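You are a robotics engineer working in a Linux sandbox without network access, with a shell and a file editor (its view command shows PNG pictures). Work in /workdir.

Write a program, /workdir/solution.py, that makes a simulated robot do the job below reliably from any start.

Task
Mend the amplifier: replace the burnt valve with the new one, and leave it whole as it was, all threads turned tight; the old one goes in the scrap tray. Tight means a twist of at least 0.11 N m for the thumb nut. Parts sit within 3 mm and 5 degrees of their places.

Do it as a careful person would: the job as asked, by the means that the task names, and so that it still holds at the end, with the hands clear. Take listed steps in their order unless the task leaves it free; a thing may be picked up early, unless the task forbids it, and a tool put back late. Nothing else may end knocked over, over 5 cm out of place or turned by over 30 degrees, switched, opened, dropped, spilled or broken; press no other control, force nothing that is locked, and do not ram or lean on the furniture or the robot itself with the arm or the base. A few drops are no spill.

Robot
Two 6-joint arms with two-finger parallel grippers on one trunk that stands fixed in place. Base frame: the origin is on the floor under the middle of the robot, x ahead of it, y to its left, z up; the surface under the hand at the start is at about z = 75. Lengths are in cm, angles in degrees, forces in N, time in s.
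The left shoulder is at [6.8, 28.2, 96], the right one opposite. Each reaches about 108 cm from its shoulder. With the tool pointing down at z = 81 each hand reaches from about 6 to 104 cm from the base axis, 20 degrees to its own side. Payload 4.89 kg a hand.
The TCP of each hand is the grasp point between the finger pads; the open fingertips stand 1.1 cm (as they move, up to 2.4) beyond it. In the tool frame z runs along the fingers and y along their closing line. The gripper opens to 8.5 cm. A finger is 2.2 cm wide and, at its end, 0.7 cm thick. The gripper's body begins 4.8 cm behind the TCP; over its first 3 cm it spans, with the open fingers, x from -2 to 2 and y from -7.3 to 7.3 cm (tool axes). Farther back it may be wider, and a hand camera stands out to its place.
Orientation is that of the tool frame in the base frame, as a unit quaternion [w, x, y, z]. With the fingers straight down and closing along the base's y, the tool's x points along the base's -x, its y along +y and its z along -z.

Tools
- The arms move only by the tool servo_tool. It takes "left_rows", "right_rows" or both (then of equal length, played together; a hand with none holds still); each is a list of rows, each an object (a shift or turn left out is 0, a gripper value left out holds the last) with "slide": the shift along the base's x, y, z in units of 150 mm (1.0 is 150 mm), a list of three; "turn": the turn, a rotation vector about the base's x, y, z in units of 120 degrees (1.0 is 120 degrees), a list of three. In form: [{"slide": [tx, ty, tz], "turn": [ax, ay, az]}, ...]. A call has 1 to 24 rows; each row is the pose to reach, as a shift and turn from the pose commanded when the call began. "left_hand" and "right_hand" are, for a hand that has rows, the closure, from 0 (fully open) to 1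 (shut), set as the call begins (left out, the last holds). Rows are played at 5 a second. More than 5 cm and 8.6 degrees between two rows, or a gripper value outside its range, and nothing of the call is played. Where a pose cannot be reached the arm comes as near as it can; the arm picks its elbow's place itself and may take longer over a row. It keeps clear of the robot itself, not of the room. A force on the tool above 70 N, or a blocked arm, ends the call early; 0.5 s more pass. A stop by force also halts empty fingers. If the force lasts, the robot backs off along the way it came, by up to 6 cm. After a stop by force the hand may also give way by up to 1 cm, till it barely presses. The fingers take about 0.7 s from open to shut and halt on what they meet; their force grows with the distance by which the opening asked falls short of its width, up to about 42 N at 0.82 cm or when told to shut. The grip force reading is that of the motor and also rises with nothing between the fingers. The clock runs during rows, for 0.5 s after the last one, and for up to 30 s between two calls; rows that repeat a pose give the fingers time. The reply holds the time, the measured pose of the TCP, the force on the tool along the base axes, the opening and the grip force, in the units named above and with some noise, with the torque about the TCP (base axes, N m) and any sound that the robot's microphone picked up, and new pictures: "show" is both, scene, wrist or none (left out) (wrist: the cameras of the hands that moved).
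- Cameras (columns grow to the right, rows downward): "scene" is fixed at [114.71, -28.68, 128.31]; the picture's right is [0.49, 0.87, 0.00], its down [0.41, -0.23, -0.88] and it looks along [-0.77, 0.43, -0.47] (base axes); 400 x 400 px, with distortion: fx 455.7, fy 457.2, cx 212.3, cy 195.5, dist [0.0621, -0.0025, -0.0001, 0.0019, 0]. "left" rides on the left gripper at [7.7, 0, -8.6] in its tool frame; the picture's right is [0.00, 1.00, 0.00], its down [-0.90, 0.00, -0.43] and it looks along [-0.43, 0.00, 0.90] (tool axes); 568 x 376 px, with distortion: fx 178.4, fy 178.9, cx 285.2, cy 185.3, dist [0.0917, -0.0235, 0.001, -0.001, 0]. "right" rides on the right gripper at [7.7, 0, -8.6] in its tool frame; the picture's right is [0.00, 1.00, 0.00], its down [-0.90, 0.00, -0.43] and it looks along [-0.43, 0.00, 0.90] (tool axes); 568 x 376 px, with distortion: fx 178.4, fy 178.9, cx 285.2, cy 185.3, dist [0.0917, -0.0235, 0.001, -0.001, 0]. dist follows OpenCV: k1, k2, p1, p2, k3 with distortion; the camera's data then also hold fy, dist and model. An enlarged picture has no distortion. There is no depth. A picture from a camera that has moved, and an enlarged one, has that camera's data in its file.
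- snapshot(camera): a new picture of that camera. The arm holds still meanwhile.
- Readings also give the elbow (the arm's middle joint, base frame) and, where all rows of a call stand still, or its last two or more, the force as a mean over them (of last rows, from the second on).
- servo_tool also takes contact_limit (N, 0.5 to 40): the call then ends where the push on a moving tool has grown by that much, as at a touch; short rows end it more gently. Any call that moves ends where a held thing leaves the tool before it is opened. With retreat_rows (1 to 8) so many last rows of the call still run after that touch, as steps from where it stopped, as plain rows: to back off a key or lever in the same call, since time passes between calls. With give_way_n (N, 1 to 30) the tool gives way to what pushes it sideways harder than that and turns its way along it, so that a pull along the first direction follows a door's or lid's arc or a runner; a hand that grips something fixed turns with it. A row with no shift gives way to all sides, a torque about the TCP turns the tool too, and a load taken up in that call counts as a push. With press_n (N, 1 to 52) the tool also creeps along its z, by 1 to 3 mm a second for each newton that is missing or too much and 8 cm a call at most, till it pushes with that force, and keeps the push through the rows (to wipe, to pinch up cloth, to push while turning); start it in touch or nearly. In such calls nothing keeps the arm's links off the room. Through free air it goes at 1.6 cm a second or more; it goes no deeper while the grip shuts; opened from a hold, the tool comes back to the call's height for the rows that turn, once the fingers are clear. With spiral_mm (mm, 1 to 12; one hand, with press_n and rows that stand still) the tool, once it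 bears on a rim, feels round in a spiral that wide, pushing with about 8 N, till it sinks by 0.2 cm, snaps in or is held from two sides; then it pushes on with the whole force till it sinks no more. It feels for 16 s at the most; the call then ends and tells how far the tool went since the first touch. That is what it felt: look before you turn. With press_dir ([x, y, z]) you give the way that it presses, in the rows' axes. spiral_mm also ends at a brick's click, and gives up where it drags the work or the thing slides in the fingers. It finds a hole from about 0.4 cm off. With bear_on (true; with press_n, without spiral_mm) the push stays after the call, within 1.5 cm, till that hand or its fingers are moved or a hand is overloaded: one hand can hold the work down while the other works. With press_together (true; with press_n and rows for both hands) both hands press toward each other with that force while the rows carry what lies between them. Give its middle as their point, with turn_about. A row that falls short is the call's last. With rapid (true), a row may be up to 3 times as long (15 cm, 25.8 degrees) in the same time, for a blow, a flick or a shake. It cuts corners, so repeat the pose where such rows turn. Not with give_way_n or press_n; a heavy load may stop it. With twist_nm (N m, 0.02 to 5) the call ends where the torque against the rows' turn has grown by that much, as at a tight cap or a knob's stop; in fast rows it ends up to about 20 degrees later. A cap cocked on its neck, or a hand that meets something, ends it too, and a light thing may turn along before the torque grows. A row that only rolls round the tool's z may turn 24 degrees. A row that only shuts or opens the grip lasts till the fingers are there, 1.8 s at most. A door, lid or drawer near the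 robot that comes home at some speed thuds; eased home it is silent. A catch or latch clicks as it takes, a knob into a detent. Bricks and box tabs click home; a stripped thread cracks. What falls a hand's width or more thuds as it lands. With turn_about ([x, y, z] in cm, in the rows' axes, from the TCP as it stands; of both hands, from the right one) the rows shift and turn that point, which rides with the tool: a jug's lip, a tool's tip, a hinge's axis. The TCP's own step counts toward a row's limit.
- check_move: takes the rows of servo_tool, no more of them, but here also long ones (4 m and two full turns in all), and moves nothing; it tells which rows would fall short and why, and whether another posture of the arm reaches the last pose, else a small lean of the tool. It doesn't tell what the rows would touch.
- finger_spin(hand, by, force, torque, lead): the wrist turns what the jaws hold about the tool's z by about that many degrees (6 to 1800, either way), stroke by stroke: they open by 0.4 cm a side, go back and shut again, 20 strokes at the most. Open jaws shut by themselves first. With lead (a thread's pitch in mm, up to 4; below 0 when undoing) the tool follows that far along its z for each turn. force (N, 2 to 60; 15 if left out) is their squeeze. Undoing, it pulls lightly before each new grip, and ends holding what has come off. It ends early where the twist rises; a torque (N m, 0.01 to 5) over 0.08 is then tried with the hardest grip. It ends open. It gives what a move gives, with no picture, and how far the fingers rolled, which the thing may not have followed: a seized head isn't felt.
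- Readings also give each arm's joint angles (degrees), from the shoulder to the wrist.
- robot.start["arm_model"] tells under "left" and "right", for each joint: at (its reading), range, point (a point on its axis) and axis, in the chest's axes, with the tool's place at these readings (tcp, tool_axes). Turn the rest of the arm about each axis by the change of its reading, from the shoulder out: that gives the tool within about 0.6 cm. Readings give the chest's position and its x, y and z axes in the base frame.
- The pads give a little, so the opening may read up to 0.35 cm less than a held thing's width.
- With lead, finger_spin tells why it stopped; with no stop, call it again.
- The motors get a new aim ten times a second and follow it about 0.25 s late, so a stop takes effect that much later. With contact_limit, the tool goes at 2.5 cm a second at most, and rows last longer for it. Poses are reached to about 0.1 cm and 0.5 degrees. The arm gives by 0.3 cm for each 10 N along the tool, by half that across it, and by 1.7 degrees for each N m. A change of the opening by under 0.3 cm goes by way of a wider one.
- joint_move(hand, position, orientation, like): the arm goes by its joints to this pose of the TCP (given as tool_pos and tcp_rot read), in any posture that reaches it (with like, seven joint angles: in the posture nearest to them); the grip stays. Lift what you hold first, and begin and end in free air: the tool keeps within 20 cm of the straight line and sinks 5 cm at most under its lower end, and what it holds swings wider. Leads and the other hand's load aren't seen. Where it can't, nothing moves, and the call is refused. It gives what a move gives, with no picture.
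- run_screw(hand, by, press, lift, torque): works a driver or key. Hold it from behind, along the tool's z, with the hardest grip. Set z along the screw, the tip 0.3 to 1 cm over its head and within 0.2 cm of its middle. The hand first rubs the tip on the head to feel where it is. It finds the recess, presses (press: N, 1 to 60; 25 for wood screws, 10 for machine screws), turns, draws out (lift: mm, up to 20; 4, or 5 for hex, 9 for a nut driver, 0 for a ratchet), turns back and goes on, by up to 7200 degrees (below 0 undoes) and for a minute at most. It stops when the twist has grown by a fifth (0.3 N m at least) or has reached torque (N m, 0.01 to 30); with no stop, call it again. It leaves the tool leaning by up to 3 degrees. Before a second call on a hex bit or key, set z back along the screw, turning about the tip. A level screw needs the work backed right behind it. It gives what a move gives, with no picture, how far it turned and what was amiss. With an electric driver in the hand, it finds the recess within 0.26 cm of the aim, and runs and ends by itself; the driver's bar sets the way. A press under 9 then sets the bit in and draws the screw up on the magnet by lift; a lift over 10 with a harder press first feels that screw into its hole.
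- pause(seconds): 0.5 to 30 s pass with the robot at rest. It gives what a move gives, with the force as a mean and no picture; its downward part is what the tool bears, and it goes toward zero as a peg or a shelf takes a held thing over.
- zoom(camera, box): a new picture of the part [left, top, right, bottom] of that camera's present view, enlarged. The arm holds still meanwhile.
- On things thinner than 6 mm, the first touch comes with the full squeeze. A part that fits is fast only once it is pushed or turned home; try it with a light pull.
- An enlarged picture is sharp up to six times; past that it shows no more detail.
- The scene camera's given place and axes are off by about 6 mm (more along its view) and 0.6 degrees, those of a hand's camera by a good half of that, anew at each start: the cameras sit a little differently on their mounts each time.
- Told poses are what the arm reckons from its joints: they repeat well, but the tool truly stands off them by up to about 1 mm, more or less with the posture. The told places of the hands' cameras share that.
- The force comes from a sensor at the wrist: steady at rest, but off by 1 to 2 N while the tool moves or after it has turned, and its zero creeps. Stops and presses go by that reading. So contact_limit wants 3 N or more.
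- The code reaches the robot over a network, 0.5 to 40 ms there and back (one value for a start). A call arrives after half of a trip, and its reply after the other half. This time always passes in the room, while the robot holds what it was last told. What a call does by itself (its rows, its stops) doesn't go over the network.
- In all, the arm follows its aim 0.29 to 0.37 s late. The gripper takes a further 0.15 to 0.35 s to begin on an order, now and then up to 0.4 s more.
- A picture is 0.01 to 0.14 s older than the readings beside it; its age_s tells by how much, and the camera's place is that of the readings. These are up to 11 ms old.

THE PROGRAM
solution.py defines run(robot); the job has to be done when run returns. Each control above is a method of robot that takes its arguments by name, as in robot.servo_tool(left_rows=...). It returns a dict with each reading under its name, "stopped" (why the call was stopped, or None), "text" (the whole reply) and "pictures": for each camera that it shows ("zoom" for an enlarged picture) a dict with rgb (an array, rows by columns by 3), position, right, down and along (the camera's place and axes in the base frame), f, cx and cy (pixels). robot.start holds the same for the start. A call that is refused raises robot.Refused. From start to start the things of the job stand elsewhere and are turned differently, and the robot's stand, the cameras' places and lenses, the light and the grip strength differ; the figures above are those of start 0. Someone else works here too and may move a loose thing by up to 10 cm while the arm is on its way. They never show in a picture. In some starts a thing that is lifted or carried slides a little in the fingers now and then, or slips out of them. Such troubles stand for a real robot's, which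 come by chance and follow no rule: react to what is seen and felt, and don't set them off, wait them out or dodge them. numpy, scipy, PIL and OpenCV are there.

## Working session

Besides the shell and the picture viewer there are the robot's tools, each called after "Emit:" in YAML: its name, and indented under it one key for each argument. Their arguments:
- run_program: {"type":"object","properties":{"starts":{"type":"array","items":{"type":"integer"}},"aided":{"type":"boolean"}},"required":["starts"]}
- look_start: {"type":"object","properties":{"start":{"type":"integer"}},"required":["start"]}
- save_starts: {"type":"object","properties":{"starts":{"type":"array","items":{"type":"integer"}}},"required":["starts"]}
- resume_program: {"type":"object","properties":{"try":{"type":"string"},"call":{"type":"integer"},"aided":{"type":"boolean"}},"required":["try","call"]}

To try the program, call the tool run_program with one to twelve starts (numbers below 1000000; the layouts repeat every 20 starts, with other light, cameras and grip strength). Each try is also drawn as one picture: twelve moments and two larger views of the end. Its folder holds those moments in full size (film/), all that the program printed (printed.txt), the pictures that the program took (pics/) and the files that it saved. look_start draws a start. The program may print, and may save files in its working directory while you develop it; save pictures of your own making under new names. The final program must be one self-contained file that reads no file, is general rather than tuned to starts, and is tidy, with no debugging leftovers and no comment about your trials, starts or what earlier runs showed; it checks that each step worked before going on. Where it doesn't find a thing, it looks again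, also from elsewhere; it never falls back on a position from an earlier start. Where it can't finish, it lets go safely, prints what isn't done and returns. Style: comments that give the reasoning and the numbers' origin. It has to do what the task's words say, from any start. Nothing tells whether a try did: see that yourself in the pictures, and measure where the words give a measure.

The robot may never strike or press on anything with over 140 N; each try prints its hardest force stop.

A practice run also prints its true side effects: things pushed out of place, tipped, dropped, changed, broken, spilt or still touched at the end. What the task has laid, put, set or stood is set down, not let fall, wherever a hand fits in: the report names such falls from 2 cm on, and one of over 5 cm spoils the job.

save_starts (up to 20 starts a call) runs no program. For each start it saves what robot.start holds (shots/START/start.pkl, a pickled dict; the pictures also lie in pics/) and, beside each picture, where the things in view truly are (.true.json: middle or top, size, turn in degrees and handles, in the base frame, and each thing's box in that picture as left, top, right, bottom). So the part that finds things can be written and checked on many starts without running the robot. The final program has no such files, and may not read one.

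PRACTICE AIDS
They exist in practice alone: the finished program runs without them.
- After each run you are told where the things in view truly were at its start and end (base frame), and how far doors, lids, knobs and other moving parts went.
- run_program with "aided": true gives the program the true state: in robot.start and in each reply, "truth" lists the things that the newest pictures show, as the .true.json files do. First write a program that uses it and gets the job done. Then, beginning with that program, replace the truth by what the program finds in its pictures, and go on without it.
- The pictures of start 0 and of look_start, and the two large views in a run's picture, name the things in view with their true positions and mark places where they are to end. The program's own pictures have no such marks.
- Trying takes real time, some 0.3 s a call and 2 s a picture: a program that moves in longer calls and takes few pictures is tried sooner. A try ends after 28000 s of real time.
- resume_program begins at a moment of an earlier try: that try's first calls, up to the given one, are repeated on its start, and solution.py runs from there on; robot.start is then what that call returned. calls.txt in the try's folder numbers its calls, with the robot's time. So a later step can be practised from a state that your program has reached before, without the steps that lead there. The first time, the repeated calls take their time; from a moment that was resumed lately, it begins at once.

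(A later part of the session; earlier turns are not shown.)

```bash
cd /workdir && cat src/d_vision.py src/e_arm.py
```

```text
# ---------------------------------------------------------------- seeing

def camera_pose(picture):
    axes = np.column_stack([picture['right'], picture['down'], picture['along']])
    return Pose(picture['position'], Rotation.from_matrix(axes).as_matrix())


class View:
    """A picture without distortion, and the camera's pose."""

    def __init__(self, picture, mount=None):
        self.rgb = np.ascontiguousarray(picture['rgb'])
        self.f, self.centre = picture['f'], np.array([picture['cx'], picture['cy']])
        self.told = camera_pose(picture)
        self.camera = self.told @ (mount or Pose())
        self.open = np.ones(self.rgb.shape[:2], np.uint8)
        # In logarithms an edge is as strong in the shade as in the light; the
        # added 25 grey levels keep the grain of dark places from counting.
        self.tone = np.log(self.rgb.astype(np.float32) + 25)
        self.smooth = cv2.GaussianBlur(self.rgb.astype(np.float32) / 100, (0, 0), 0.9)
        self.fields = {}

    def project(self, points, camera=None):
        camera = camera or self.camera
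        p = (points - camera.t) @ camera.R
        return self.f * p[..., :2] / np.maximum(p[..., 2:], 0.5) + self.centre

    def scale(self, point):
        """Pixels to the centimetre there."""
        return self.f / max((point - self.camera.t) @ self.camera.R[:, 2], 0.5)

    def hide(self, points):
        cv2.fillConvexPoly(self.open, cv2.convexHull(np.round(self.project(points)).astype(np.int32)), 0)

    def sample(self, image, uv, how=cv2.INTER_LINEAR):
        uv = np.asarray(uv, np.float32)
        return cv2.remap(image, uv[..., 0], uv[..., 1], how)

    def pick(self, image, points):
        """The image's values at the pixels of these points, 0 outside."""
        column, row = np.round(self.project(points)).astype(int).T
        inside = (column >= 0) & (column < image.shape[1]) & (row >= 0) & (row < image.shape[0])
        return (image[row * inside, column * inside].T * inside).T

    def shows(self, uv):
        """Which of these pixels lie in the picture and are not hidden by the hand."""
        return self.sample(self.open, np.reshape(uv, (-1, 1, 2)), cv2.INTER_NEAREST)[:, 0] > 0

    def contour(self, shape, pose):
        """The shape's edge points (in its own frame), their pixels and their normals in the picture."""
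        points, normals = shape.contour(pose.inverse()(self.camera.t))
        return points, self.project(pose(points)), unit((normals @ pose.R.T @ self.camera.R)[:, :2])

    def field(self, blur):
        """Cosine and sine of twice the direction of the edge at each pixel, faded where it is faint."""
        blur = round(max(blur, 1.0))
        if blur not in self.fields:
            soft = cv2.GaussianBlur(self.tone, (0, 0), blur)
            gx, gy = (cv2.Sobel(soft, -1, *order) * blur / 8 for order in ((1, 0), (0, 1)))
            xx, yy, xy = (gx * gx).sum(2), (gy * gy).sum(2), (gx * gy).sum(2)
            field = np.dstack([xx - yy, 2 * xy]) / (xx + yy + FAINT ** 2)[..., None]
            self.fields[blur] = field * self.open[..., None]
        return self.fields[blur]

    def agreement(self, shape, pose, shifts=np.zeros((1, 3)), slack=0.0):
        """For each shift of the pose, how well the picture's edges follow the shape's: about
        0 for chance and 1 at best. Edges may be off by slack (cm)."""
        points, _, normals = self.contour(shape, pose)
        twice = np.c_[normals[:, 0] ** 2 - normals[:, 1] ** 2, 2 * normals[:, 0] * normals[:, 1]]
        uv = self.project(pose(points) + shifts[:, None])
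        found = self.sample(self.field(slack * self.scale(pose.t)), uv)
        shown = self.sample(self.open, uv, cv2.INTER_NEAREST).sum(1)
        # A body of which little shows must not win with that little.
        return (found * twice).sum((1, 2)) / np.maximum(shown, 0.6 * len(points))

    def matches(self, shape, pose, reach):
        """For each edge point, the edge of the picture that lies within reach (pixels) across it."""
        points, uv, normals = self.contour(shape, pose)
        steps = np.arange(-reach - 1, reach + 1.01, 0.5)
        line = self.sample(self.smooth, uv[:, None] + steps[:, None] * normals[:, None])
        slope = np.linalg.norm(line[:, 2:] - line[:, :-2], axis=2)
        before, here, after = slope[:, :-2], slope[:, 1:-1], slope[:, 2:]
        steps = steps[2:-2]
        peaks = (here >= before) & (here > after) & (here > FAINT / 2)
        best = (peaks * np.sqrt(here) * (1 - 0.6 * (steps / reach) ** 2)).argmax(1)
        at = np.arange(len(points)), best
        bend = np.minimum(before[at] - 2 * here[at] + after[at], -1e-6)
        offset = steps[best] + np.clip(0.25 * (before[at] - after[at]) / bend, -0.25, 0.25)
        margin = (reach + 1) * normals
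        good = peaks[at] & self.shows(uv + margin) & self.shows(uv - margin)
        weight = here[at] / np.hypot(here[at], FAINT)
        return points[good], (uv + offset[:, None] * normals)[good], (normals * weight[:, None])[good]

    def tinted(self, tint, points):
        """The share of the picture within half a centimetre of each point that has this tint."""
        hue, saturation, _ = cv2.split(cv2.cvtColor(self.smooth, cv2.COLOR_RGB2HSV))
        alike = (wrap(hue) > tint[0]) & (wrap(hue) < tint[1]) & (saturation > tint[2])
        soft = cv2.GaussianBlur(np.float32(alike * self.open), (0, 0), min(0.5 * self.scale(points.mean(0)), 9))
        return self.pick(soft, points)

    def bare(self, tone):
        """Where the picture shows the bench, whose tone is given: its colour, no brighter, no edge."""
        off = cv2.GaussianBlur(self.tone, (0, 0), 1.5) - tone
        light = off.mean(2)
        colour = np.linalg.norm(off - light[..., None], axis=2)
        edges = np.linalg.norm(self.field(1.5), axis=2)
        alike = (colour < 0.13) & (light < 0.45) & (light > -0.8) & (edges < 0.85) & (self.open > 0)
        return cv2.erode(np.uint8(alike), np.ones((5, 5), np.uint8), borderValue=0)


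FAINT = 0.04   # slope of the tone per pixel: twice that of the grain
PIXEL = 0.7    # how far a matched edge may miss before it counts for less
HELD = 1e-3    # as a spread: this coordinate is not free


def solve(misses, start, spread):
    """Least squares in which wrong matches fade out; spread is the doubt about each unknown."""
    def scaled(q):
        m = misses(q * spread) / PIXEL
        return np.r_[np.sign(m) * np.sqrt(np.log1p(m * m)), q]
    return least_squares(scaled, start / spread, method='lm', x_scale=1.0, max_nfev=200).x * spread


def agreement_of(views, shape, pose, slack=0.0):
    return float(np.mean([view.agreement(shape, pose, slack=slack) for view in views]))


def fit(views, shape, guess, spread, frame=Pose(), reaches=(5, 3, 2)):
    """The pose near guess that lays the shape's edges on those of the pictures, and the agreement.
    Guess, result and spread (3 shifts, 3 turns) are in the given frame."""
    spread, q = np.array(spread, float), np.zeros(6)
    for reach in reaches:
        pairs = [(view, *view.matches(shape, frame @ guess.nudged(q), reach)) for view in views]

        def misses(q):
            pose = frame @ guess.nudged(q)
            return np.concatenate([((view.project(pose(p)) - uv) * n).sum(1) for view, p, uv, n in pairs])
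        q = solve(misses, q, spread)
    pose = guess.nudged(q)
    return pose, agreement_of(views, shape, frame @ pose)


def lattice(radius, step, axes=(X, Y)):
    ticks = np.arange(-round(radius / step), round(radius / step) + 1) * step
    shifts = np.array(list(itertools.product(ticks, repeat=len(axes)))) @ np.array(axes)
    return shifts[np.linalg.norm(shifts, axis=1) <= radius + 1e-6]


def search(views, shape, poses, shifts, step):
    """The best of the given poses, each tried at each of the shifts, which lie step apart."""
    scores = np.array([np.mean([view.agreement(shape, pose, shifts, 0.6 * step) for view in views], axis=0)
                       for pose in poses])
    which, where = np.unravel_index(scores.argmax(), scores.shape)
    return poses[which] + shifts[where]


def turned(thing, pose, axes, most):
    """The pose turned about the thing's middle by up to so many degrees, in small steps."""
    middle = thing.middle(pose)
    return [Pose(middle, turn(way)) @ (pose - middle) for way in lattice(most, thing.swing, axes)]


def fit_mount(views, guard, guess):
    """The camera's error on its mount and the level guard's pose that best explain all the views."""
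    pairs, shape = [], guard.shape
    for view in views:
        # The slots repeat every 1.2 cm; the nuts keep the search from locking on to the wrong ones.
        pose = search([view], GUARD_AND_NUTS, turned(guard, guess, [Z], 4), lattice(3.6, 0.15), 0.15)
        pose, _ = fit([view], shape, pose, (0.3, 0.3, 0.4, 0.5, 0.5, 1), reaches=(7, 5, 3, 2))
        pairs.append((view, *view.matches(shape, pose, 2)))

    def misses(q):
        mount, pose = Pose().nudged(q[:6]), guess.nudged(q[6:])
        return np.concatenate([((view.project(pose(p), view.told @ mount) - uv) * n).sum(1)
                               for view, p, uv, n in pairs])

    # The task gives the mount's error as about 0.35 cm and 0.35 degrees.
    spread = np.array([0.4, 0.4, 0.4, 0.4, 0.4, 0.4, 1, 1, 1, HELD, HELD, 3])
    q = least_squares(lambda q: np.r_[misses(q), q / spread], np.zeros(12)).x
    for _ in range(3):
        q = solve(misses, q, spread)
        mount, pose = Pose().nudged(q[:6]), guess.nudged(q[6:])
        for view in views:
            view.camera = view.told @ mount
        pairs = [(view, *view.matches(shape, pose, 2)) for view in views]
    return mount, pose


def scan(views, thing, places, stances, step, keep=6):
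    """The likeliest poses of the thing, resting on one of the places in one of the stances."""
    if thing.tint:
        middles = places + thing.height / 2 * Z
        places = places[np.max([view.tinted(thing.tint, middles) for view in views], axis=0) > 0.3]
    # The outline changes with the line of sight, so it is worked out anew for each tile of 6 cm.
    tiles = np.round(places[:, 0] / 6) * 1000 + np.round(places[:, 1] / 6)
    found = []
    for tile in np.unique(tiles):
        spots = places[tiles == tile]
        centre = spots.mean(0)
        near = [view for view in views if view.pick(view.open, spots).any()]
        best = (0, None)
        for stance in stances if near else ():
            pose = thing.resting(stance) + centre
            scores = [view.agreement(thing.shape, pose, spots - centre, 0.6 * step) for view in near]
            scores = np.sort(scores, axis=0)[-3:].sum(0) / 3
            if scores.max() > best[0]:
                best = scores.max(), pose + (spots[scores.argmax()] - centre)
        found.append(best)
    return [pose for score, pose in sorted(found, key=lambda pair: -pair[0])[:keep] if score > thing.sure / 3]


def carve(views, places):
    """The points up to 7 cm over the places that no picture shows to be empty. A point is empty
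    if the bare bench is seen through it. What lies beyond the bench's edge counts as taken."""
    points = np.concatenate([places + height * Z for height in (0.3, 1.5, 3, 5, 7)])
    taken = np.ones(len(points), bool)
    tones = np.concatenate([view.pick(view.tone, places)[view.pick(view.open, places) > 0] for view in views])
    for view in views:
        taken &= view.pick(view.bare(np.median(tones, axis=0)), points) == 0
    return points[np.cumprod(taken.reshape(5, -1), axis=0).ravel() > 0]


# ---------------------------------------------------------------- an arm

class Setback(Exception):
    """Something went wrong that another try may put right."""


def hand_at(place, yaw=0.0, lean=0.0):
    """A hand that points down. At yaw 0 its camera is on the robot's side; lean lifts the camera."""
    return Pose(place, turn(yaw * Z) @ turn(lean * Y) @ np.diag([-1.0, 1.0, -1.0]))


def fingertip(opening):
    """How far the fingertips stand beyond the TCP: from 1.1 when open to 2.4 when nearly shut."""
    return 2.4 - 1.3 * ((opening - 1) / 7.5) ** 2


def hand_parts(opening):
    """Pads, knuckles, links, body and camera, each as the corners of its far and its near face."""
    tip, pad = fingertip(opening), opening / 2

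    def face(half_x, y0, y1, z, x=0.0):
        return [(x - half_x, y0, z), (x + half_x, y0, z), (x + half_x, y1, z), (x - half_x, y1, z)]

    finger = np.array([[face(1.1, pad, pad + 0.75, tip), face(1.1, pad, pad + 0.75, tip - 3.8)],
                       [face(0.9, pad + 0.5, pad + 1.2, tip - 2.2), face(1.6, pad, pad + 2.4, tip - 4.2)],
                       [face(1.9, pad, pad + 2.4, tip - 4.3), face(1.9, 1.0, 4.6 + opening / 3, -7.2)]])
    body = [face(3.2, -3.5, 3.5, -7.6), face(4.2, -4.2, 4.2, -18)]
    camera = [face(3.3, -3, 3, -7.2, 7.0), face(3.3, -3, 3, -12, 7.0)]
    return np.concatenate([finger, finger * (1, -1, 1), [body, camera]])


class Arm:
    def __init__(self, robot, side):
        self.robot, self.side = robot, side
        self.sign = 1 if side == 'left' else -1
        self.shoulder = np.add(robot.start['chest position'], robot.start['arm_model'][side]['point'][0])
        self.lens = robot.start['pictures'][side]
        self.read(robot.start)
        self.aim = self.pose     # the pose that was last commanded
        self.camera = self.pose.inverse() @ camera_pose(self.lens)
        self.mount = None        # the true camera in the frame of the told one, once measured
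        self.load = None         # the thing in the fingers
        self.held = None         # its pose in the tool frame

    def read(self, reply):
        w, x, y, z = reply[f'{self.side}_tcp_rot']
        self.pose = Pose(reply[f'{self.side}_tool_pos'], Rotation.from_quat([x, y, z, w]).as_matrix())
        self.opening = reply[f'{self.side}_width']
        self.stopped = reply['stopped'] or ''
        self.heard = reply['text'].partition('heard:')[2]

    def posture(self, pose):
        """The reach that the arm has to spare at this pose, and the angle of its last joint.
        By the arm's model the wrist lies 24.2 behind the TCP and 13.3 beside the arm's plane,
        on a link of 10 from the forearm's end, which reaches 81.7 from the shoulder."""
        along = pose.R[:, 2]
        wrist = pose.t - 24.2 * along - self.shoulder
        plane = heading(wrist) + self.sign * math.degrees(math.asin(13.3 / math.hypot(*wrist[:2])))
        normal = turn(plane * Z) @ Y
        link = unit(np.cross(along, normal))
        spare = 81.7 - np.linalg.norm(wrist + self.sign * 13.3 * normal - 10 * link)
        return spare, math.degrees(math.atan2(-pose.R[:, 1] @ link, -pose.R[:, 0] @ link))

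    def reaches(self, pose):
        spare, wrist = self.posture(pose)
        return spare > 0.2 and abs(wrist) < 168     # the last joint ends at 175

    def within_reach(self, pose):
        """The pose drawn in toward the shoulder as far as need be, for a look from nearby."""
        while self.posture(pose)[0] < 0.5:
            pose = pose + 0.5 * unit(level(self.shoulder - pose.t))
        return pose

    def play(self, rows, opening=None, **options):
        """Rows are shifts and turns from the aim."""
        options[f'{self.side}_rows'] = [{'slide': (row[:3] / 15).tolist(), 'turn': (row[3:] / 120).tolist()}
                                        for row in rows]
        if opening is not None:
            options[f'{self.side}_hand'] = 1 - opening / 8.5
        self.read(self.robot.servo_tool(**options))
        self.aim = self.pose if self.stopped or 'turn_about' in options else self.aim.nudged(rows[-1])
        # The pads give by 0.35 at most, so a smaller opening means that the fingers are empty.
        if self.load and self.opening < 2 * self.load.radius - 0.5:
            thing = self.let_go()
            thing.lost = True
            raise Setback(f'the {thing.name} slipped out of the fingers')
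        if self.stopped and 'asked' not in self.stopped:
            raise Setback(f'a move was stopped: {self.stopped}')

    def let_go(self):
        thing, self.load = self.load, None
        thing.pose = self.pose @ self.held
        return thing

    def jaws(self, opening):
        self.play([np.zeros(6)], opening)

    def move(self, goal, opening=None, within=0.2):
        """Through free air. The joints stick and may leave the hand 0.1 off; where that matters,
        what is missing is added. Easing makes the middle rows 1.5 times as long as the mean."""
        for _ in range(4):
            way = self.aim.way_to(goal)
            count = math.ceil(max(np.linalg.norm(way[:3]) / 2.5, np.linalg.norm(way[3:]) / 5.5, 1))
            calls = math.ceil(count / 22)
            for _ in range(calls):
                self.play(np.outer(eased(math.ceil(count / calls)), way / calls), opening)
            if np.linalg.norm(self.pose.t - goal.t) < within:
                return
            self.aim = self.pose

    def roll(self, degrees, sink=0.0, pace=15.5, **options):
        """About the tool's own axis, counterclockwise seen from above; such rows may turn 24 degrees."""
        way = np.r_[-sink * Z, -degrees * self.aim.R[:, 2]]
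        self.play(np.outer(eased(max(1, math.ceil(abs(degrees) / pace))), way), **options)

    def spin(self, **orders):
        self.read(self.robot.finger_spin(hand=self.side, **orders))
        self.aim = self.pose

    def feel(self, goal, force=4, pace=0.5):
        """Toward the goal until the push has grown by force. Tells whether it did."""
        start, way = self.aim, self.aim.way_to(goal)
        length = max(np.linalg.norm(way[:3]), 0.01)
        count = math.ceil(max(length / pace, np.linalg.norm(way[3:]) / 2))
        for left in range(count, 0, -24):
            self.play(np.outer(np.arange(1, min(left, 24) + 1) / count, way), contact_limit=force)
            if self.stopped:
                self.aim = start.nudged(way * np.clip((self.pose.t - start.t) @ way[:3] / length ** 2, 0, 1))
                return True
        return False

    def look(self, point, radius, past_load=True):
        """An enlarged picture of what lies within radius of the point, with the hand masked out."""
        lens, (rows, columns) = self.lens, self.lens['rgb'].shape[:2]
        seen = (self.pose @ self.camera).inverse()(point)
        depth = max(seen[2], 1.0)
        slope = seen[:2] / depth
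        pixel = lens['f'] * slope * (1 + lens['dist'][0] * min(slope @ slope, 1)) + (lens['cx'], lens['cy'])
        size = np.array([columns, rows])
        half = size / 2 * np.clip(2 * lens['f'] * radius / depth / rows, 1 / 6, 1)
        pixel = np.clip(pixel, half, size - half)
        reply = self.robot.zoom(camera=self.side, box=np.r_[pixel - half, pixel + half].astype(int).tolist())
        view = View(reply['pictures']['zoom'], self.mount)
        self.pose = view.told @ self.camera.inverse()
        for part in hand_parts(self.opening)[:-2]:
            view.hide(self.pose(part.reshape(-1, 3)))
        if self.load and past_load:
            view.hide((self.pose @ self.held)(self.load.corners()))
        return view


def eased(count):
    """Shares of a way that begin and end slowly; the last is repeated twice so that the arm has settled."""
    share = np.minimum(np.arange(1, count + 3) / count, 1)
    return share * share * (3 - 2 * share)
```

```bash
cd /workdir && cat src/f_stock.py
```

```text
# ---------------------------------------------------------------- finding things

class Failure(Exception):
    """The job cannot be finished."""


class Workplace:
    """What stands on the bench and where, and the arm that is at work."""

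    def __init__(self, robot):
        self.arms = [Arm(robot, 'left'), Arm(robot, 'right')]
        self.arm = None
        self.bench = BENCH
        self.clutter = None
        self.amplifier = Thing('amplifier', AMPLIFIER, (6.3, 10, 8.3), 0.4, boxes=CHASSIS + UPRIGHTS)
        self.tray = Thing('scrap tray', TRAY, (5.5, 4.25, 2.8), 0.45, RED, boxes=TRAY_BOXES)
        self.guard = Thing('guard', GUARD, (2.2, 10, 1.5), 0.45, GREEN, hold=(0.75, 1.65), home=(0, 0, 11.5))
        self.nuts = [Thing(f'{side} nut', NUT, (1.07, 1.07, 1.48), 0.5, YELLOW, hold=(0.74, 1.86), home=(0, y, 13))
                     for side, y in (('left', 8.5), ('right', -8.5))]
        self.can = Thing('can', CAN, (1.44, 1.44, 7.02), 0.5, hold=(5.4, 1.6), home=(0, 0, 4.2))
        self.burnt = Thing('burnt valve', BURNT, (1.04, 1.04, 5.33), 0.35, hold=(3.5, 1.85), home=(0, 0, 4.3))
        self.valve = Thing('new valve', VALVE, (1.04, 1.04, 5.33), 0.5, hold=(3.5, 1.85), home=(0, 0, 4.3))
        self.parts = [*self.nuts, self.guard, self.can, self.burnt, self.valve]
        for part in self.parts:
            part.fitted = part is not self.valve

    def standing(self, but=None):
        """The things whose places are known."""
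        return [thing for thing in (self.amplifier, self.tray, *self.parts)
                if thing.pose and not thing.lost and thing is not but and thing is not self.arm.load]

    def place_amplifier(self, pose):
        self.amplifier.pose = pose
        for part in self.parts:
            if part.fitted:
                part.pose = pose @ part.home

    # ---- getting about

    def clear_height(self):
        """The TCP's height at which fingers and load pass 1.5 over the thumb nuts."""
        arm = self.arm
        hang = np.linalg.norm(arm.held.t) if arm.load else 0
        return self.bench + 16 + max(2.5, hang)

    def rise(self):
        arm, height = self.arm, self.clear_height()
        if arm.aim.t[2] < height - 0.3:
            arm.move(arm.within_reach(arm.aim.at_height(height)))

    def travel(self, goal, opening=None):
        """Over everything to the place above the goal, or to the goal if that is higher."""
        arm = self.arm
        self.rise()
        goal = arm.within_reach(goal.at_height(max(goal.t[2], self.clear_height())))
        # Rolling first by the joint's own angles never takes it through its end stop.
        roll = arm.posture(goal)[1] - arm.posture(arm.pose)[1]
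        if abs(roll) > 40:
            arm.roll(roll)
        arm.move(goal, opening)

    def retire(self, arm):
        """Up and back to the arm's own side, out of the other's way."""
        self.arm = arm
        self.travel(hand_at(level(arm.shoulder, self.bench + 35) + (34, -6 * arm.sign, 0)))

    def look_round(self, point, radius, height, turns=(-115, 0, 115)):
        """Pictures from three sides: the camera stands 7.7 off the hand's axis, so a roll takes it round."""
        arm = self.arm
        if arm.posture(arm.pose)[1] > 0:
            turns = turns[::-1]
        over = arm.within_reach(hand_at(level(point, max(self.bench + height, self.clear_height()))))
        straight = -arm.posture(over)[1]
        views = []
        for yaw in turns:
            self.travel(hand_at(over.t, straight + yaw))
            views.append(arm.look(point, radius))
        return views

    def calibrate(self, guess):
        """Measures how the camera sits on its mount, and with it the guard's pose, from pictures of the
        guard. Rolls tell the mount's shifts from its turns, leans its depth, and a step aside its roll."""
        arm, views, middle = self.arm, [], self.guard.middle(guess)
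        for yaw, lean, step in ((-90, 0, 0), (0, 20, 0), (0, -20, 0), (0, 0, 12), (90, 0, 0)):
            hand = hand_at(middle, guess.yaw + yaw, lean)
            self.travel(Pose(hand((-3, step * arm.sign, -12)), hand.R))
            views.append(arm.look(middle, 11))
        mount, pose = fit_mount(views, self.guard, guess)
        for part in (self.guard, *(nut for nut in self.nuts if nut.fitted)):
            if agreement_of(views, part.shape, pose @ self.guard.home.inverse() @ part.home) < 0.8 * part.sure:
                return None
        arm.mount = mount
        return pose

    def choose_arm(self, *hands):
        """Keeps the arm that is at work if it reaches these poses, else changes to the better one."""
        def spare(arm):
            return min(arm.posture(hand)[0] for hand in hands)
        best = max(self.arms, key=spare)
        if spare(self.arm) < 0.2 and best is not self.arm:
            self.retire(self.arm)
            self.arm = best
        if self.arm.mount is None and not self.calibrate(self.guard.pose):
            raise Setback('the guard did not show well enough to check the camera on')

    # ---- looking

    def take_stock(self):
        """Finds everything before anything is taken apart. The green guard is the easiest to tell."""
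        for arm in reversed(self.arms):
            self.retire(arm)
        self.find_guard()
        views = self.survey()
        for thing in (self.tray, self.valve):
            self.find(thing, views)

    def find_guard(self):
        # The middle of what both arms reach first, then the places round it.
        for place in ((68, 8), (68, 38), (68, -22), (45, 20), (45, -10)):
            centre = level(place, self.bench + 11.5)
            views = self.look_round(centre, 22, 33)
            for guess in scan(views, self.guard, centre + lattice(26, 0.5), self.guard.stances(), 0.5, keep=3):
                pose = self.calibrate(guess)
                if pose:
                    self.bench = pose.t[2] - self.guard.home.t[2]
                    return self.place_amplifier(self.facing(pose @ self.guard.home.inverse(), views))
        raise Failure('the amplifier was not found')

    def facing(self, pose, views):
        """The guard is alike at both ends; the chassis tells which way the amplifier faces."""
        return max((pose, pose @ Pose(R=turn(180 * Z))), key=lambda way: agreement_of(views, AMPLIFIER, way, 0.3))

    def work_area(self, step, ahead=0):
        """Places on the bench round the amplifier, with more room on the working arm's side."""
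        places = lattice(46, step)
        return self.amplifier.pose.t + places[abs(places[:, 0]) < 18] + (1 + ahead, 8 * self.arm.sign, 0)

    def survey(self, ahead=0):
        """Pictures of the work area from three stations; they also tell where the bench is free."""
        centre = self.work_area(1, ahead).mean(0)
        views = [view for y in (-24, 0, 24) for view in self.look_round(centre + y * self.arm.sign * Y, 18, 25)]
        if not ahead:
            points = carve(views, self.work_area(0.5))
            known = np.min([thing.gap(points) for thing in self.standing()], axis=0) < 1.5
            self.clutter = cKDTree(points[~known])
        return views

    def supports(self, thing, places):
        """The places raised to whatever the thing could rest on there."""
        heights = np.max([other.top(places) for other in self.standing(but=thing)], axis=0)
        on_top = places.copy()
        on_top[:, 2] = np.maximum(heights, self.bench)
        if not thing.home:
            return places
        # A part may also have fallen back to its home, wholly or in part.
        home = self.amplifier.pose(thing.home.t)
        return np.concatenate([on_top, *(home + lattice(0.6, 0.2) + z * Z for z in (0, 0.4, 0.8, 1.2))])

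    def find(self, thing, views=None):
        """Looks round the place where it was last, then over the whole work area, then farther off."""
        step = 0.3 if thing.round else 0.5
        thing.lost = True
        for ahead in (None, 0, 14, -14):
            if ahead is None and thing.pose:
                centre = level(thing.middle(), self.bench)
                views, places = self.look_round(centre + 4 * Z, 14, 24), centre + lattice(14, step)
            else:
                views, places = views if ahead is None else self.survey(ahead), self.work_area(step, ahead or 0)
            for guess in scan(views, thing, self.supports(thing, places), thing.stances(), step, keep=4):
                if self.inspect(thing, guess):
                    return
        raise Failure(f'the {thing.name} was not found')

    def inspect(self, thing, guess, doubt=1.0):
        """Measures the thing's pose from three sides, if it is near the guess."""
        views = self.look_round(thing.middle(guess), thing.extent + 2, 0)
        if thing is self.amplifier and self.guard.fitted:
            for view in views:
                view.hide((guess @ self.guard.home)(self.guard.corners()))
        pose = guess
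        for _ in range(2):
            poses = turned(thing, pose, pose.R.T[[0, 1 if thing.round else 2]], 3 * thing.swing)
            pose = search(views, thing.shape, poses, lattice(0.5, 0.1, (X, Y, Z)), 0.1)
            if not thing.round:
                # Long straight edges and the guard's slots also agree well when slid along themselves.
                pose = search(views, thing.shape, [pose], lattice(5, 0.1), 0.1)
        pose, agreement = max((fit(views, thing.shape, start, (0.2, 0.2, 0.2, 3, 3, 3)) for start in (guess, pose)),
                              key=lambda result: result[1])
        # A tilt too small to be told is taken for none.
        if pose.tilt < max(1.3 * thing.swing, 3):
            upright = Pose(pose.t, turn(pose.yaw * Z))
            pose, agreement = fit(views, thing.shape, upright, (0.2, 0.2, 0.2, HELD, HELD, HELD if thing.round else 1))
        # The two nuts look alike, and so do the two valves.
        twins = [other for other in self.standing(but=thing) if other.radius == thing.radius]
        if agreement < doubt * thing.sure or any(twin.gap(thing.middle(pose)[None]) == 0 for twin in twins):
            return False
        thing.pose, thing.lost = pose, False
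        if thing is self.amplifier:
            self.place_amplifier(Pose(level(pose.t, self.bench), turn(pose.yaw * Z)))
        return True

    def look_again(self, thing):
        if not self.inspect(thing, thing.pose):
            self.find(thing)

    def glance(self, thing):
        """One picture from where the hand is, to see that the thing is still there, and just where."""
        views = [self.arm.look(thing.middle(), thing.extent + 1.5)]
        upright = thing.round and not 10 < thing.pose.tilt < 170
        pose = search(views, thing.shape, [thing.pose], lattice(1.4, 0.07), 0.07)
        pose, agreement = fit(views, thing.shape, pose, (0.2, 0.2, HELD, HELD, HELD, HELD if upright else 2))
        if agreement < 0.8 * thing.sure or thing.fitted and span(pose.t, thing.pose.t) > 0.5:
            thing.lost = True
            raise Setback(f'the {thing.name} is not where it was')
        thing.pose = pose

    def sight(self, shape, feature, hand, aside):
        """How far a feature of the amplifier stands off its known place. Told poses are off by up to 0.1
        with the posture; a look with the hand turned as it will work cancels that. The hand steps aside
        so that its load does not hide the feature."""
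        point = self.amplifier.pose(feature)
        guess = Pose(level(point, self.bench), self.amplifier.pose.R)
        self.travel(Pose(guess.t - hand.R @ aside, hand.R))
        views = [self.arm.look(point, 3)]
        pose = search(views, shape, [guess], lattice(0.45, 0.03), 0.03)
        pose, agreement = fit(views, shape, pose, (0.1, 0.1, HELD, HELD, HELD, HELD), reaches=(3, 2))
        if agreement < 0.35:
            self.amplifier.lost = True
            raise Setback('the amplifier is not where it was')
        return pose.t - guess.t
```

```bash
cd /workdir && cat src/g_job.py; cat mk.sh; cat dev/trace.py; cat dev/x4.py
```

```text
# ---------------------------------------------------------------- handling

ROOM = 1.4      # the jaws open this much wider than a part
SQUEEZE = 0.8   # and shut this much narrower, which gives about their full force
STEEPEST = 60   # the hand's largest lean, camera up: there its wrist just clears the bench
PITCH = 0.08    # of the studs: a nut rises by 0.5 cm in the six and a quarter turns that free it
TIGHT = 0.17    # N m: half as much again as is asked; the pads slip from about 0.2 on
# Where a part stands on a rim, it is tried at these shifts; all parts fit within about 0.12 cm.
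FEEL_ROUND = [np.zeros(3)] + [turn(a * Z) @ (r * X) for r, n in ((0.13, 6), (0.27, 10)) for a in np.arange(n) * 360 / n]


class Job(Workplace):
    def __init__(self, robot):
        super().__init__(robot)
        self.bumps = []          # poses at which the hand met something unforeseen
        self.setbacks = 0        # in the present step

    def risk(self, hand, opening, part):
        """How much of the hand, and of the camera's line of sight, would be within 1 cm of something."""
        corners = hand_parts(opening)
        lines = np.linspace(corners[:, 0], corners[:, 1], 6)
        skin = np.concatenate([lines, (lines + np.roll(lines, 1, axis=2)) / 2]).reshape(-1, 3)
        points = hand(np.concatenate([skin, np.linspace(self.arm.camera.t, 2 * Z, 12)]))
        gaps = np.min([thing.gap(points) for thing in self.standing(but=part)], axis=0)
        risk = np.sum(np.maximum(0, 1 - gaps) ** 2) + 5 * np.sum(gaps == 0)
        # The clutter's outline is rough, so it counts for less.
        risk += 0.1 * np.sum(np.maximum(0, 1 - self.clutter.query(points)[0]) ** 2)
        return risk + 10 * sum(span(hand.t, bump.t) < 3 and angle(hand.R[:, 0], bump.R[:, 0]) < 25
                               for bump in self.bumps)

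    def best(self, part, options):
        """Of these poses of the hand, each with what speaks against it, the clearest that the arm reaches.
        A wrist near the middle of its range breaks ties."""
        arm, opening = self.arm, 2 * part.radius + ROOM
        options = [(hand, cost + abs(arm.posture(hand)[1]) / 1000) for hand, cost in options if arm.reaches(hand)]
        if not options:
            raise Failure(f'the arm does not reach where the {part.name} needs it')
        return min(options, key=lambda option: self.risk(option[0], opening, part) + option[1])[0]

    def descend(self, goal):
        if self.arm.feel(goal):
            self.bumps.append(goal)
            raise Setback('the hand met something on its way down')

    def grips(self, part):
        """The poses in which the hand can take the part, and what speaks against each."""
        pose, (height, beyond) = part.pose, part.hold
        point = pose(height * Z)
        if not part.round:
            turns = [(pose.R @ hand_at(point, yaw).R, 0) for yaw in (-90, 90)]
        elif pose.tilt < 10:
            # The usual grip shuts from front to back, so that the fingers pass between the power valves.
            usual = pose.yaw - 90 * self.arm.sign
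            turns = [(hand_at(point, usual + yaw).R, 0.3 * (yaw != 0)) for yaw in range(0, 360, 15)]
        elif pose.tilt > 170:
            turns = [(hand_at(point, yaw, -30).R, 0) for yaw in range(0, 360, 15)]
        else:
            # The jaws shut across its axis. With the camera down at the part's top end, the hand can
            # then swing it upright; any other grip only serves to carry it to where there is room.
            yaw = heading(pose.R[:, 2]) + 180
            ways = [(yaw, lean) for lean in (-30, -15, 0, 15)] + [(yaw + 180, lean) for lean in (15, 0)]
            turns = [(hand_at(point, *way).R, 3 * (way != ways[0] and pose.tilt > 55)) for way in ways]
        floor = part.middle()[2] - part.depth(pose.R)
        for R, cost in turns:
            hand = Pose(point - beyond * R[:, 2], R)
            tips = hand(hand_parts(2 * part.radius)[0, 0])[:, 2].min()
            yield hand + max(0, floor + 0.2 - tips) * Z, cost

    def reach_for(self, part):
        """Ends with the open jaws round the part. It is looked at from just above and again from
        there, since it may be moved while the hand is on its way."""
        arm, hand = self.arm, self.best(part, self.grips(part))
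        grip = part.pose.inverse() @ hand
        above = (part.middle()[2] + part.depth(part.pose.R) + 3.6 - hand.t[2]) * Z
        self.travel(hand, 2 * part.radius + ROOM)
        self.descend(hand + above)
        self.glance(part)
        arm.move(part.pose @ grip + above)
        self.descend(part.pose @ grip)
        self.glance(part)
        self.descend(part.pose @ grip)

    def take(self, part):
        """Ends with the part in the fingers, clear of where it was."""
        self.choose_arm(*self.stations(part))
        arm = self.arm
        self.reach_for(part)
        if part.fitted and part is self.burnt:
            # No look at the socket's place is closer than this one.
            self.place_amplifier(Pose(level(part.pose.t, self.bench), self.amplifier.pose.R))
        if part in self.nuts and span(part.pose.t, self.amplifier.pose(part.home.t)) < 0.4:
            self.unscrew(part)
        else:
            arm.jaws(2 * part.radius - SQUEEZE)
        if abs(arm.opening - 2 * part.radius) > 0.4:
            part.lost = True
            raise Setback(f'the jaws did not shut on the {part.name}')
        held = arm.pose.inverse() @ part.pose
        # The jaws have centred the part between them.
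        arm.load, arm.held, part.fitted = part, held - held(part.hold[0] * Z)[1] * Y, False
        # The valve leaves its socket at 10 N, the other parts with less.
        if arm.feel(arm.aim + part.height * Z, force=20):
            self.release()
            part.lost = True
            raise Setback(f'the {part.name} is stuck')
        self.rise()

    def stations(self, part):
        """The poses that one arm has to reach to deal with this part."""
        places = [part.middle(), self.amplifier.pose(part.home.t)]
        hands = [hand_at(level(place, self.clear_height())) for place in places]
        return hands + [hand_at(self.tray.middle(), 180, STEEPEST)] * (part is self.burnt)

    def check_hold(self):
        """Sees how the load sits in the fingers. The camera looks along the plane in which it can slide
        and so judges that plane poorly; a slide straight down is believed if it explains the picture."""
        arm, part = self.arm, self.arm.load
        views = [arm.look(part.middle(arm.pose @ arm.held), part.extent + 1.5, past_load=False)]
        hand, was = arm.pose, arm.pose @ arm.held
        pose = search(views, part.shape, [was], lattice(1.2, 0.03, [hand.R[:, 2]]), 0.05)
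        arm.held, simple = fit(views, part.shape, hand.inverse() @ pose, (HELD / 10, 0.05, 0.3, HELD, HELD, HELD), hand)
        if simple < 0.6:
            pose = search(views, part.shape, turned(part, was, [hand.R[:, 1]], 20),
                          lattice(1.2, 0.06, hand.R.T[[0, 2]]), 0.06)
            held, agreement = fit(views, part.shape, hand.inverse() @ pose, (0.2, 0.05, 0.2, HELD, 2, HELD), hand)
            if agreement > simple + 0.1:
                arm.held = held

    def slant(self):
        """The lean at which the hand would hold its load upright."""
        axis = self.arm.held.R[:, 2]
        return math.degrees(math.atan2(axis[0], -axis[2]))

    def fetch(self, part):
        """Ends with the part upright in the fingers. One that has fallen over is stood up on the bench
        first, a quarter turn at a time."""
        for _ in range(5):
            if self.amplifier.lost or part.lost:
                self.look_again(self.amplifier)
            if not self.arm.load:
                if part.lost:
                    part.fitted = False
                    self.find(part)
                self.take(part)
            self.check_hold()
            if abs(self.slant()) < 6:
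                return
            self.park(part)
        raise Setback(f'the {part.name} would not stand up')

    def set_down(self, hand):
        """Lowers the load until it bears on what is under it, which should be about here, and lets go."""
        arm = self.arm
        self.travel(hand)
        if arm.feel(hand + 0.9 * Z) or not arm.feel(hand - 1.2 * Z, pace=0.1):
            self.bumps.append(hand)
            raise Setback(f'the {arm.load.name} did not come down where it should')
        self.release()
        self.rise()

    def release(self):
        part = self.arm.let_go()
        self.arm.jaws(2 * part.radius + ROOM)

    def park(self, part):
        """Sets the load down on the bench where there is most room, upright if the grip allows it."""
        arm = self.arm
        lean = STEEPEST + 3 - (STEEPEST + 3 - self.slant()) % 90
        spots = self.work_area(1)
        outline = np.outer(np.linspace(-1, 1, 7), self.amplifier.pose.R[:, 1]) * (part.half_length - part.radius)
        points = (spots[:, None] + outline).reshape(-1, 3)
        # The fifth nearest point of the clutter, since a stain on the mat may have left a few.
        gaps = [self.clutter.query(points, [5])[0][:, 0], *(thing.gap(points) for thing in self.standing())]
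        room = np.min(gaps, axis=0).reshape(len(spots), -1).min(1) - part.radius
        merit = np.minimum(room, 6) - 0.05 * np.linalg.norm(spots - self.amplifier.pose.t, axis=1)
        spot = next(spot for spot in spots[np.argsort(-merit)]
                    if arm.posture(hand_at(spot + 24 * Z))[0] > 1 and all(span(spot, b.t) > 5 for b in self.bumps))
        if part.round:
            # A leaning hand keeps its wrist on the robot's side, where the bench ends.
            yaws = range(135, 226, 15) if lean > 20 else range(0, 360, 15)
            turns = [hand_at(spot, yaw, lean).R @ arm.held.R for yaw in yaws]
        else:
            turns = [self.amplifier.pose.R]
        hand = self.best(part, [((part.resting(R) + spot) @ arm.held.inverse(), 0) for R in turns])
        self.set_down(hand)
        part.pose = hand @ arm.held

    def clear_away(self, part):
        self.fetch(part)
        self.park(part)

    def discard(self, part):
        """Lays the valve in the tray: leaning far over, its foot is set down and the rest follows.
        Should it slip and fall in, it is laid there anew, unless the fingers cannot get at it."""
        if self.setbacks > 2 and not self.arm.load and self.in_tray(part):
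            return
        self.look_again(self.tray)
        self.fetch(part)
        arm, tray = self.arm, self.tray
        turns = [hand_at(tray.pose.t, yaw, STEEPEST - 3).R @ arm.held.R for yaw in range(135, 226, 15)]
        hand = self.best(part, [((part.resting(R) + tray.pose(0.4 * Z)) @ arm.held.inverse(), 0) for R in turns])
        self.travel(hand)
        self.descend(hand + 4 * Z)
        was = tray.pose.t
        self.glance(tray)
        self.set_down(hand + (tray.pose.t - was))
        part.lost = True
        if not self.in_tray(part):
            raise Setback(f'the {part.name} is not in the tray')

    def in_tray(self, part):
        if part.lost:
            self.find(part)
        return np.all(abs(self.tray.pose.inverse()(part.middle())) < (5.2, 3.95, 3.5))

    # ---- putting together

    def line_up(self, part):
        """The hand's pose with the load at its home, after a fresh look at what it has to fit."""
        arm, amplifier = self.arm, self.amplifier

        def hand_for(yaw):
            return amplifier.pose @ part.home @ Pose(R=turn(yaw * Z)) @ arm.held.inverse()

        # A part goes back turned as it was, but a nut needs most of the wrist's range for its first turn.
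        options = [(hand_for(yaw), 0.3 * (yaw != 0)) for yaw in (range(0, 360, 15) if part.round else [0])]
        if part in self.nuts:
            options = [option for option in options if arm.posture(option[0])[1] > 140]
        hand = self.best(part, options)
        yaw = (amplifier.pose.inverse() @ hand @ arm.held).yaw
        if part is self.guard:
            aside = 6, 6 * np.sign(hand.R[:, 1] @ (hand.t - arm.shoulder)), 0
            left, right = (self.sight(POST, way * STUD_AT + 12.5 * Z, hand, aside) for way in (1, -1))
            swing = math.degrees((right - left) @ amplifier.pose.R[:, 0] / (2 * STUD_AT[1]))
            self.place_amplifier(amplifier.pose.nudged(np.r_[(left + right) / 2, swing * Z]))
        elif part in self.nuts:
            self.place_amplifier(amplifier.pose + self.sight(STUD, level(part.home.t, 13.5), hand, 2 * X))
        else:
            # From so far above, the socket's place is told only within 0.15 cm: enough to see if it has moved.
            shift = self.sight(SOCKET if part is self.valve else SEATED_VALVE, 6 * Z, hand, 5 * X)
            self.place_amplifier(amplifier.pose + shift * (np.linalg.norm(shift) > 0.2))
        self.travel(hand_for(yaw))
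        self.check_hold()
        return hand_for(yaw)

    def seat(self, part, rim, force, has_taken):
        """Lowers the load to its home. If it is off, it stops on a rim that much higher."""
        arm, hand = self.arm, self.line_up(part)
        for shift in FEEL_ROUND:
            over = hand + shift + (rim + 0.4) * Z
            arm.move(over.at_height(max(arm.aim.t[2], over.t[2])))
            if arm.feel(over) and arm.pose.t[2] > over.t[2] + 0.6:
                break
            arm.move(over.at_height(arm.aim.t[2]), within=0.04)
            # The arm gives by 0.03 cm for each newton.
            touched = arm.feel(hand + shift - (0.4 + 0.03 * force) * Z, force, pace=0.1)
            if touched and has_taken(arm.pose.t[2] - hand.t[2]):
                return
            arm.feel(arm.aim.at_height(over.t[2]), force=15)
        self.amplifier.lost = True
        raise Setback(f'the {part.name} did not go home')

    def confirm(self, part):
        """Checks that the part sits at its home as closely as the task asks. It was felt to go there,
        so a fainter sight of it will do."""
        home = self.amplifier.pose @ part.home
        self.rise()
        part.lost = True
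        if not self.inspect(part, home, doubt=0.7):
            raise Setback(f'the {part.name} is not seen at its place')
        if np.linalg.norm(part.pose.t - home.t) > 0.3 or part.pose.tilt > 5:
            raise Setback(f'the {part.name} does not sit right')
        part.fitted = True

    def put_back(self, part, rim, force):
        """Valve and can are fast once they have snapped in; the guard only has to sink over its studs."""
        self.fetch(part)
        self.seat(part, rim, force, lambda high: high < rim / 2 if part is self.guard else 'snap' in self.arm.heard)
        self.release()
        self.confirm(part)

    # ---- threads; a call of finger_spin lasts for a good two turns

    def unscrew(self, nut):
        """Three calls do it unless the pads slip. The hand rises by the lead even then, so it is
        set back each time to a height that suits the nut anywhere on its thread."""
        arm, start = self.arm, self.arm.aim
        for _ in range(8):
            arm.spin(by=-1800, force=60, lead=-10 * PITCH)
            if 'come off' in arm.stopped:
                nut.pose += (arm.pose.t[2] - start.t[2]) * Z
                return
            arm.move(Pose(start.t + 3 * PITCH * Z, arm.aim.R), within=0.06)
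        nut.lost = True
        raise Setback(f'the {nut.name} does not come off')

    def start_thread(self, high):
        """Turns the nut on about its own axis; it has taken if it then withstands a light pull. Its foot
        stands 0.45 high where it has slipped over the stud's end, and 0.8 where it has not."""
        arm = self.arm
        if high > 0.9:
            return False
        axis = ((arm.pose @ arm.held).t - arm.pose.t).tolist()
        arm.roll(-300, sink=0.05 + PITCH, turn_about=axis)
        if arm.feel(arm.aim + 0.6 * Z, pace=0.1):
            return True
        arm.roll(300, turn_about=axis)
        return False

    def tighten(self, nut):
        """Runs the nut down, then proves the twist with the hardest grip. Tells whether it is tight."""
        arm = self.arm
        hand = hand_at(self.amplifier.pose(nut.home.t) + sum(nut.hold) * Z)
        hand = hand_at(hand.t, -arm.posture(hand)[1])
        for _ in range(5):
            arm.move(hand + 3 * PITCH * Z, within=0.06)
            arm.spin(by=1800, force=15, torque=TIGHT, lead=10 * PITCH)
            if arm.stopped:
                break
        # A weak grip may slip before the first twist is reached; the second is still over what is asked.
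        for twist in (TIGHT, TIGHT, 0.13):
            arm.move(hand, within=0.06)
            arm.jaws(0)
            arm.roll(-45, pace=2.5, twist_nm=twist)
            tight = bool(arm.stopped)
            # The torque reads roughly in motion. The thread gains 0.013 N m a degree, so this makes sure.
            arm.roll(-10)
            arm.jaws(2 * nut.radius + ROOM)
            if tight:
                break
        return tight

    def screw_on(self, nut):
        self.fetch(nut)
        self.seat(nut, 0.85, 4, self.start_thread)
        self.release()
        if not self.tighten(nut):
            raise Setback(f'the {nut.name} does not come tight')
        self.confirm(nut)

    # ---- the whole

    def withdraw(self):
        """After a setback: straight up, with the load if it comes along freely."""
        arm = self.arm
        if arm.load and arm.feel(arm.aim + Z, force=15):
            arm.let_go().lost = True
        if not arm.load:
            arm.jaws(min(arm.opening + 1, 8.5))
        self.rise()

    def persist(self, step, *arguments):
        for self.setbacks in range(10):
            try:
                if self.setbacks:
                    self.withdraw()
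                return step(*arguments)
            except Setback as setback:
                print(f'{setback}; trying again')
        raise Failure('too many setbacks')

    def give_up(self):
        """Puts down what is held, on a free place or else on whatever is under it, and clears the hand."""
        arm = self.arm
        try:
            self.withdraw()
            if arm.load:
                self.park(arm.load)
        except (Setback, Failure):
            if arm.load:
                arm.feel(arm.aim.at_height(self.bench))
                self.release()
        self.retire(arm)

    def steps(self):
        """Rims: the socket stands 0.5 over the seated valve's foot, the can's skirt 0.8, and the studs
        1.2 over the guard's plate. Forces: the valve snaps in at 12 N and the can at 4."""
        return [('find the things', self.take_stock),
                *((f'take off the {part.name}', self.clear_away, part) for part in (*self.nuts, self.guard, self.can)),
                ('lay the burnt valve in the tray', self.discard, self.burnt),
                ('plug in the new valve', self.put_back, self.valve, 0.5, 18),
                ('put the can back', self.put_back, self.can, 0.8, 8),
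                ('put the guard back', self.put_back, self.guard, 1.2, 4),
                *((f'screw the {nut.name} tight', self.screw_on, nut) for nut in self.nuts),
                ('take the hand away', lambda: self.retire(self.arm))]


def run(robot):
    job = Job(robot)
    steps = job.steps()
    try:
        while steps:
            job.persist(*steps[0][1:])
            steps.pop(0)
        print('The amplifier is mended.')
    except (Failure, robot.Refused) as failure:
        print(f'Stopped: {failure}. Not done: {"; ".join(step[0] for step in steps)}.')
        with contextlib.suppress(Setback, robot.Refused):
            job.give_up()
#!/bin/sh
# mk.sh: with tracing (and an experiment file, if given); mk.sh final: the program alone
cd /workdir
if [ "$1" = final ]; then cat src/*.py > solution.py; else cat src/*.py dev/trace.py $1 > solution.py; fi
python -c "import solution" && wc -l solution.py


# ---- development only
import pickle, time as _time
class Logged:
    def __init__(self, robot):
        self._r, self.start, self.Refused = robot, robot.start, robot.Refused
        self._f = open('log.pkl', 'wb'); self.n = -1; self.clock = 0; self.truth = {}
        self._put('start', {}, robot.start)
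    def _put(self, name, kw, r):
        self.n += 1; self.clock = r.get('clock', self.clock)
        if r.get('truth'): self.truth = r['truth']
        d = dict(r)
        d['pictures'] = {c: {**p, 'rgb': cv2.imencode('.png', p['rgb'])[1]} for c, p in r.get('pictures', {}).items()}
        pickle.dump((name, '/'.join(_stack[-2:]), kw, d), self._f); self._f.flush()
        heard = [l for l in r['text'].split('\n') if 'heard' in l]
        if r['stopped'] or heard or name == 'finger_spin':
            s = 'right' if 'right_rows' in kw or kw.get('hand') == 'right' else 'left'
            _note(f"! {name} {(r['stopped'] or '')[:70]} {heard} pos {r[s + '_tool_pos']} F {r[s + '_wrist_force']} T {r[s + '_ft_torque'][2]} w {r[s + '_width']}")
    def __getattr__(self, name):
        fn = getattr(self._r, name)
        def call(**kw):
            r = fn(**kw); self._put(name, kw, r); return r
        return call
_stack = []; _R = []; _ev = []
def _note(s): print(f"{_R[0].n:4d} {_R[0].clock:6.1f} " + ' ' * len(_stack) + s, file=_ev[0], flush=True)
def _show(x):
    if isinstance(x, Pose): return f"[{x.t[0]:.2f} {x.t[1]:.2f} {x.t[2]:.2f} y{x.yaw:.1f} t{x.tilt:.1f}]"
    if isinstance(x, Thing): return x.name
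    if isinstance(x, (float, np.floating)): return f"{x:.2f}"
    if isinstance(x, np.ndarray) and x.size < 7: return str(np.round(x, 2))
    if isinstance(x, (bool, int, str, np.bool_)): return str(x)
    if isinstance(x, tuple): return ' '.join(map(_show, x))
    return ''
_TRUE = {'guard': 'valve guard', 'can': 'screening can', 'left nut': 'thumb nut', 'right nut': 'thumb nut'}
def _err(th, pose):
    ts = [t for t in _R[0].truth if t['name'] == _TRUE.get(th.name, th.name) and 'centre' in t]
    if not ts or pose is None: return ''
    mid = pose((2.85 if 'valve' in th.name else 6.95 if th.name == 'amplifier' else th.height / 2) * Z + (3 * X if th.name == 'amplifier' else 0))
    t = min(ts, key=lambda t: np.linalg.norm(mid - t['centre']))
    return f" ERR {th.name} {np.round(mid - t['centre'], 2)} tilt {pose.tilt:.1f}/{t.get('tilt')}"
def _wrap(owner, name):
    fn = getattr(owner, name)
    def wrapped(self, *a, **k):
        th = next((x for x in a if isinstance(x, Thing)), None)
        _note(f"{name} {_show(a)}"); _stack.append(name + (':' + th.name if th else ''))
        try: out = fn(self, *a, **k)
        except Exception as e:
            _stack.pop(); _note(f"{name} RAISED {e}"); raise
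        _stack.pop()
        if name == 'check_hold': _note(f"= held {_show(self.arm.held)} slant {self.slant():.1f}" + _err(self.arm.load, self.arm.pose @ self.arm.held))
        elif name in ('glance', 'inspect'): _note(f"= {_show(out)} {_show(th.pose)}" + _err(th, th.pose))
        elif _show(out): _note(f"= {_show(out)}")
        return out
    setattr(owner, name, wrapped)
for _n in 'calibrate find inspect glance sight survey retire'.split(): _wrap(Workplace, _n)
for _n in 'best take check_hold park discard seat confirm unscrew start_thread screw_on withdraw set_down tighten'.split():
    if hasattr(Job, _n): _wrap(Job, _n)
_fit, _scan, _run = fit, scan, run
def fit(*a, **k):
    out = _fit(*a, **k)
    if not _stack or not _stack[-1].startswith('calibrate'): _note(f"fit {_show(out)}")
    return out
def scan(*a, **k):
    t = _time.process_time(); out = _scan(*a, **k); _note(f"scan {_time.process_time() - t:.1f}s {_show(tuple(out))}"); return out
def run(robot):
    _ev.append(open('events.txt', 'w')); _R.append(Logged(robot))
    (experiment if 'experiment' in globals() else _run)(_R[0])


# drops parts on purpose, to practise the recoveries
CHANCE = {'burnt valve': .7, 'new valve': .7, 'can': .45, 'guard': .15, 'left nut': .2, 'right nut': .2}
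def experiment(robot):
    import os, zlib
    rng = np.random.default_rng(zlib.crc32(robot.start['pictures']['scene']['rgb'].tobytes()) + SEED)
    _note(os.getcwd())
    state = {'left': None, 'seen': set()}
    play, take, persist = Arm.play, Job.take, Job.persist
    def new_persist(self, step, *a):
        th = next((x for x in a if isinstance(x, Thing)), None)
        state['left'] = rng.uniform(2, 36) if th and rng.random() < CHANCE[th.name] else None
        return persist(self, step, *a)
    def new_play(self, rows, opening=None, **o):
        if self.load and state['left'] is not None and 'turn_about' not in o:
            far = np.linalg.norm(np.array(rows)[:, :3], axis=1)
            if far[-1] > state['left']:
                k = int(np.argmax(far > state['left'])); state['left'] = None
                play(self, rows[:k + 1], opening, **o)
                _note(f'DROP {self.load.name} from {_show(self.pose @ self.held)}')
                w = 2 * self.load.radius
                play(self, [np.zeros(6)], w + 1)
                return play(self, [np.zeros(6)], w - 0.8)
            state['left'] -= far[-1]
        return play(self, rows, opening, **o)
    Arm.play, Job.persist = new_play, new_persist
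    roll, jaws = Arm.roll, Arm.jaws
    def yaw(self, what):
        if _stack and _stack[-1].startswith('tighten'):
            pose = self.pose; self.look(pose(2 * Z), 3); self.pose = pose
            ts = [t for t in robot.truth if t['name'] == 'thumb nut']
            if ts: _note(f"YAW {what} {min(ts, key=lambda t: span(t['centre'], pose.t))['yaw']}")
    def new_roll(self, degrees, *a, **o):
        yaw(self, f'before {degrees}'); roll(self, degrees, *a, **o)
        if degrees == -10: yaw(self, 'after')
    Arm.roll = new_roll
    _run(robot)
SEED = 0
```

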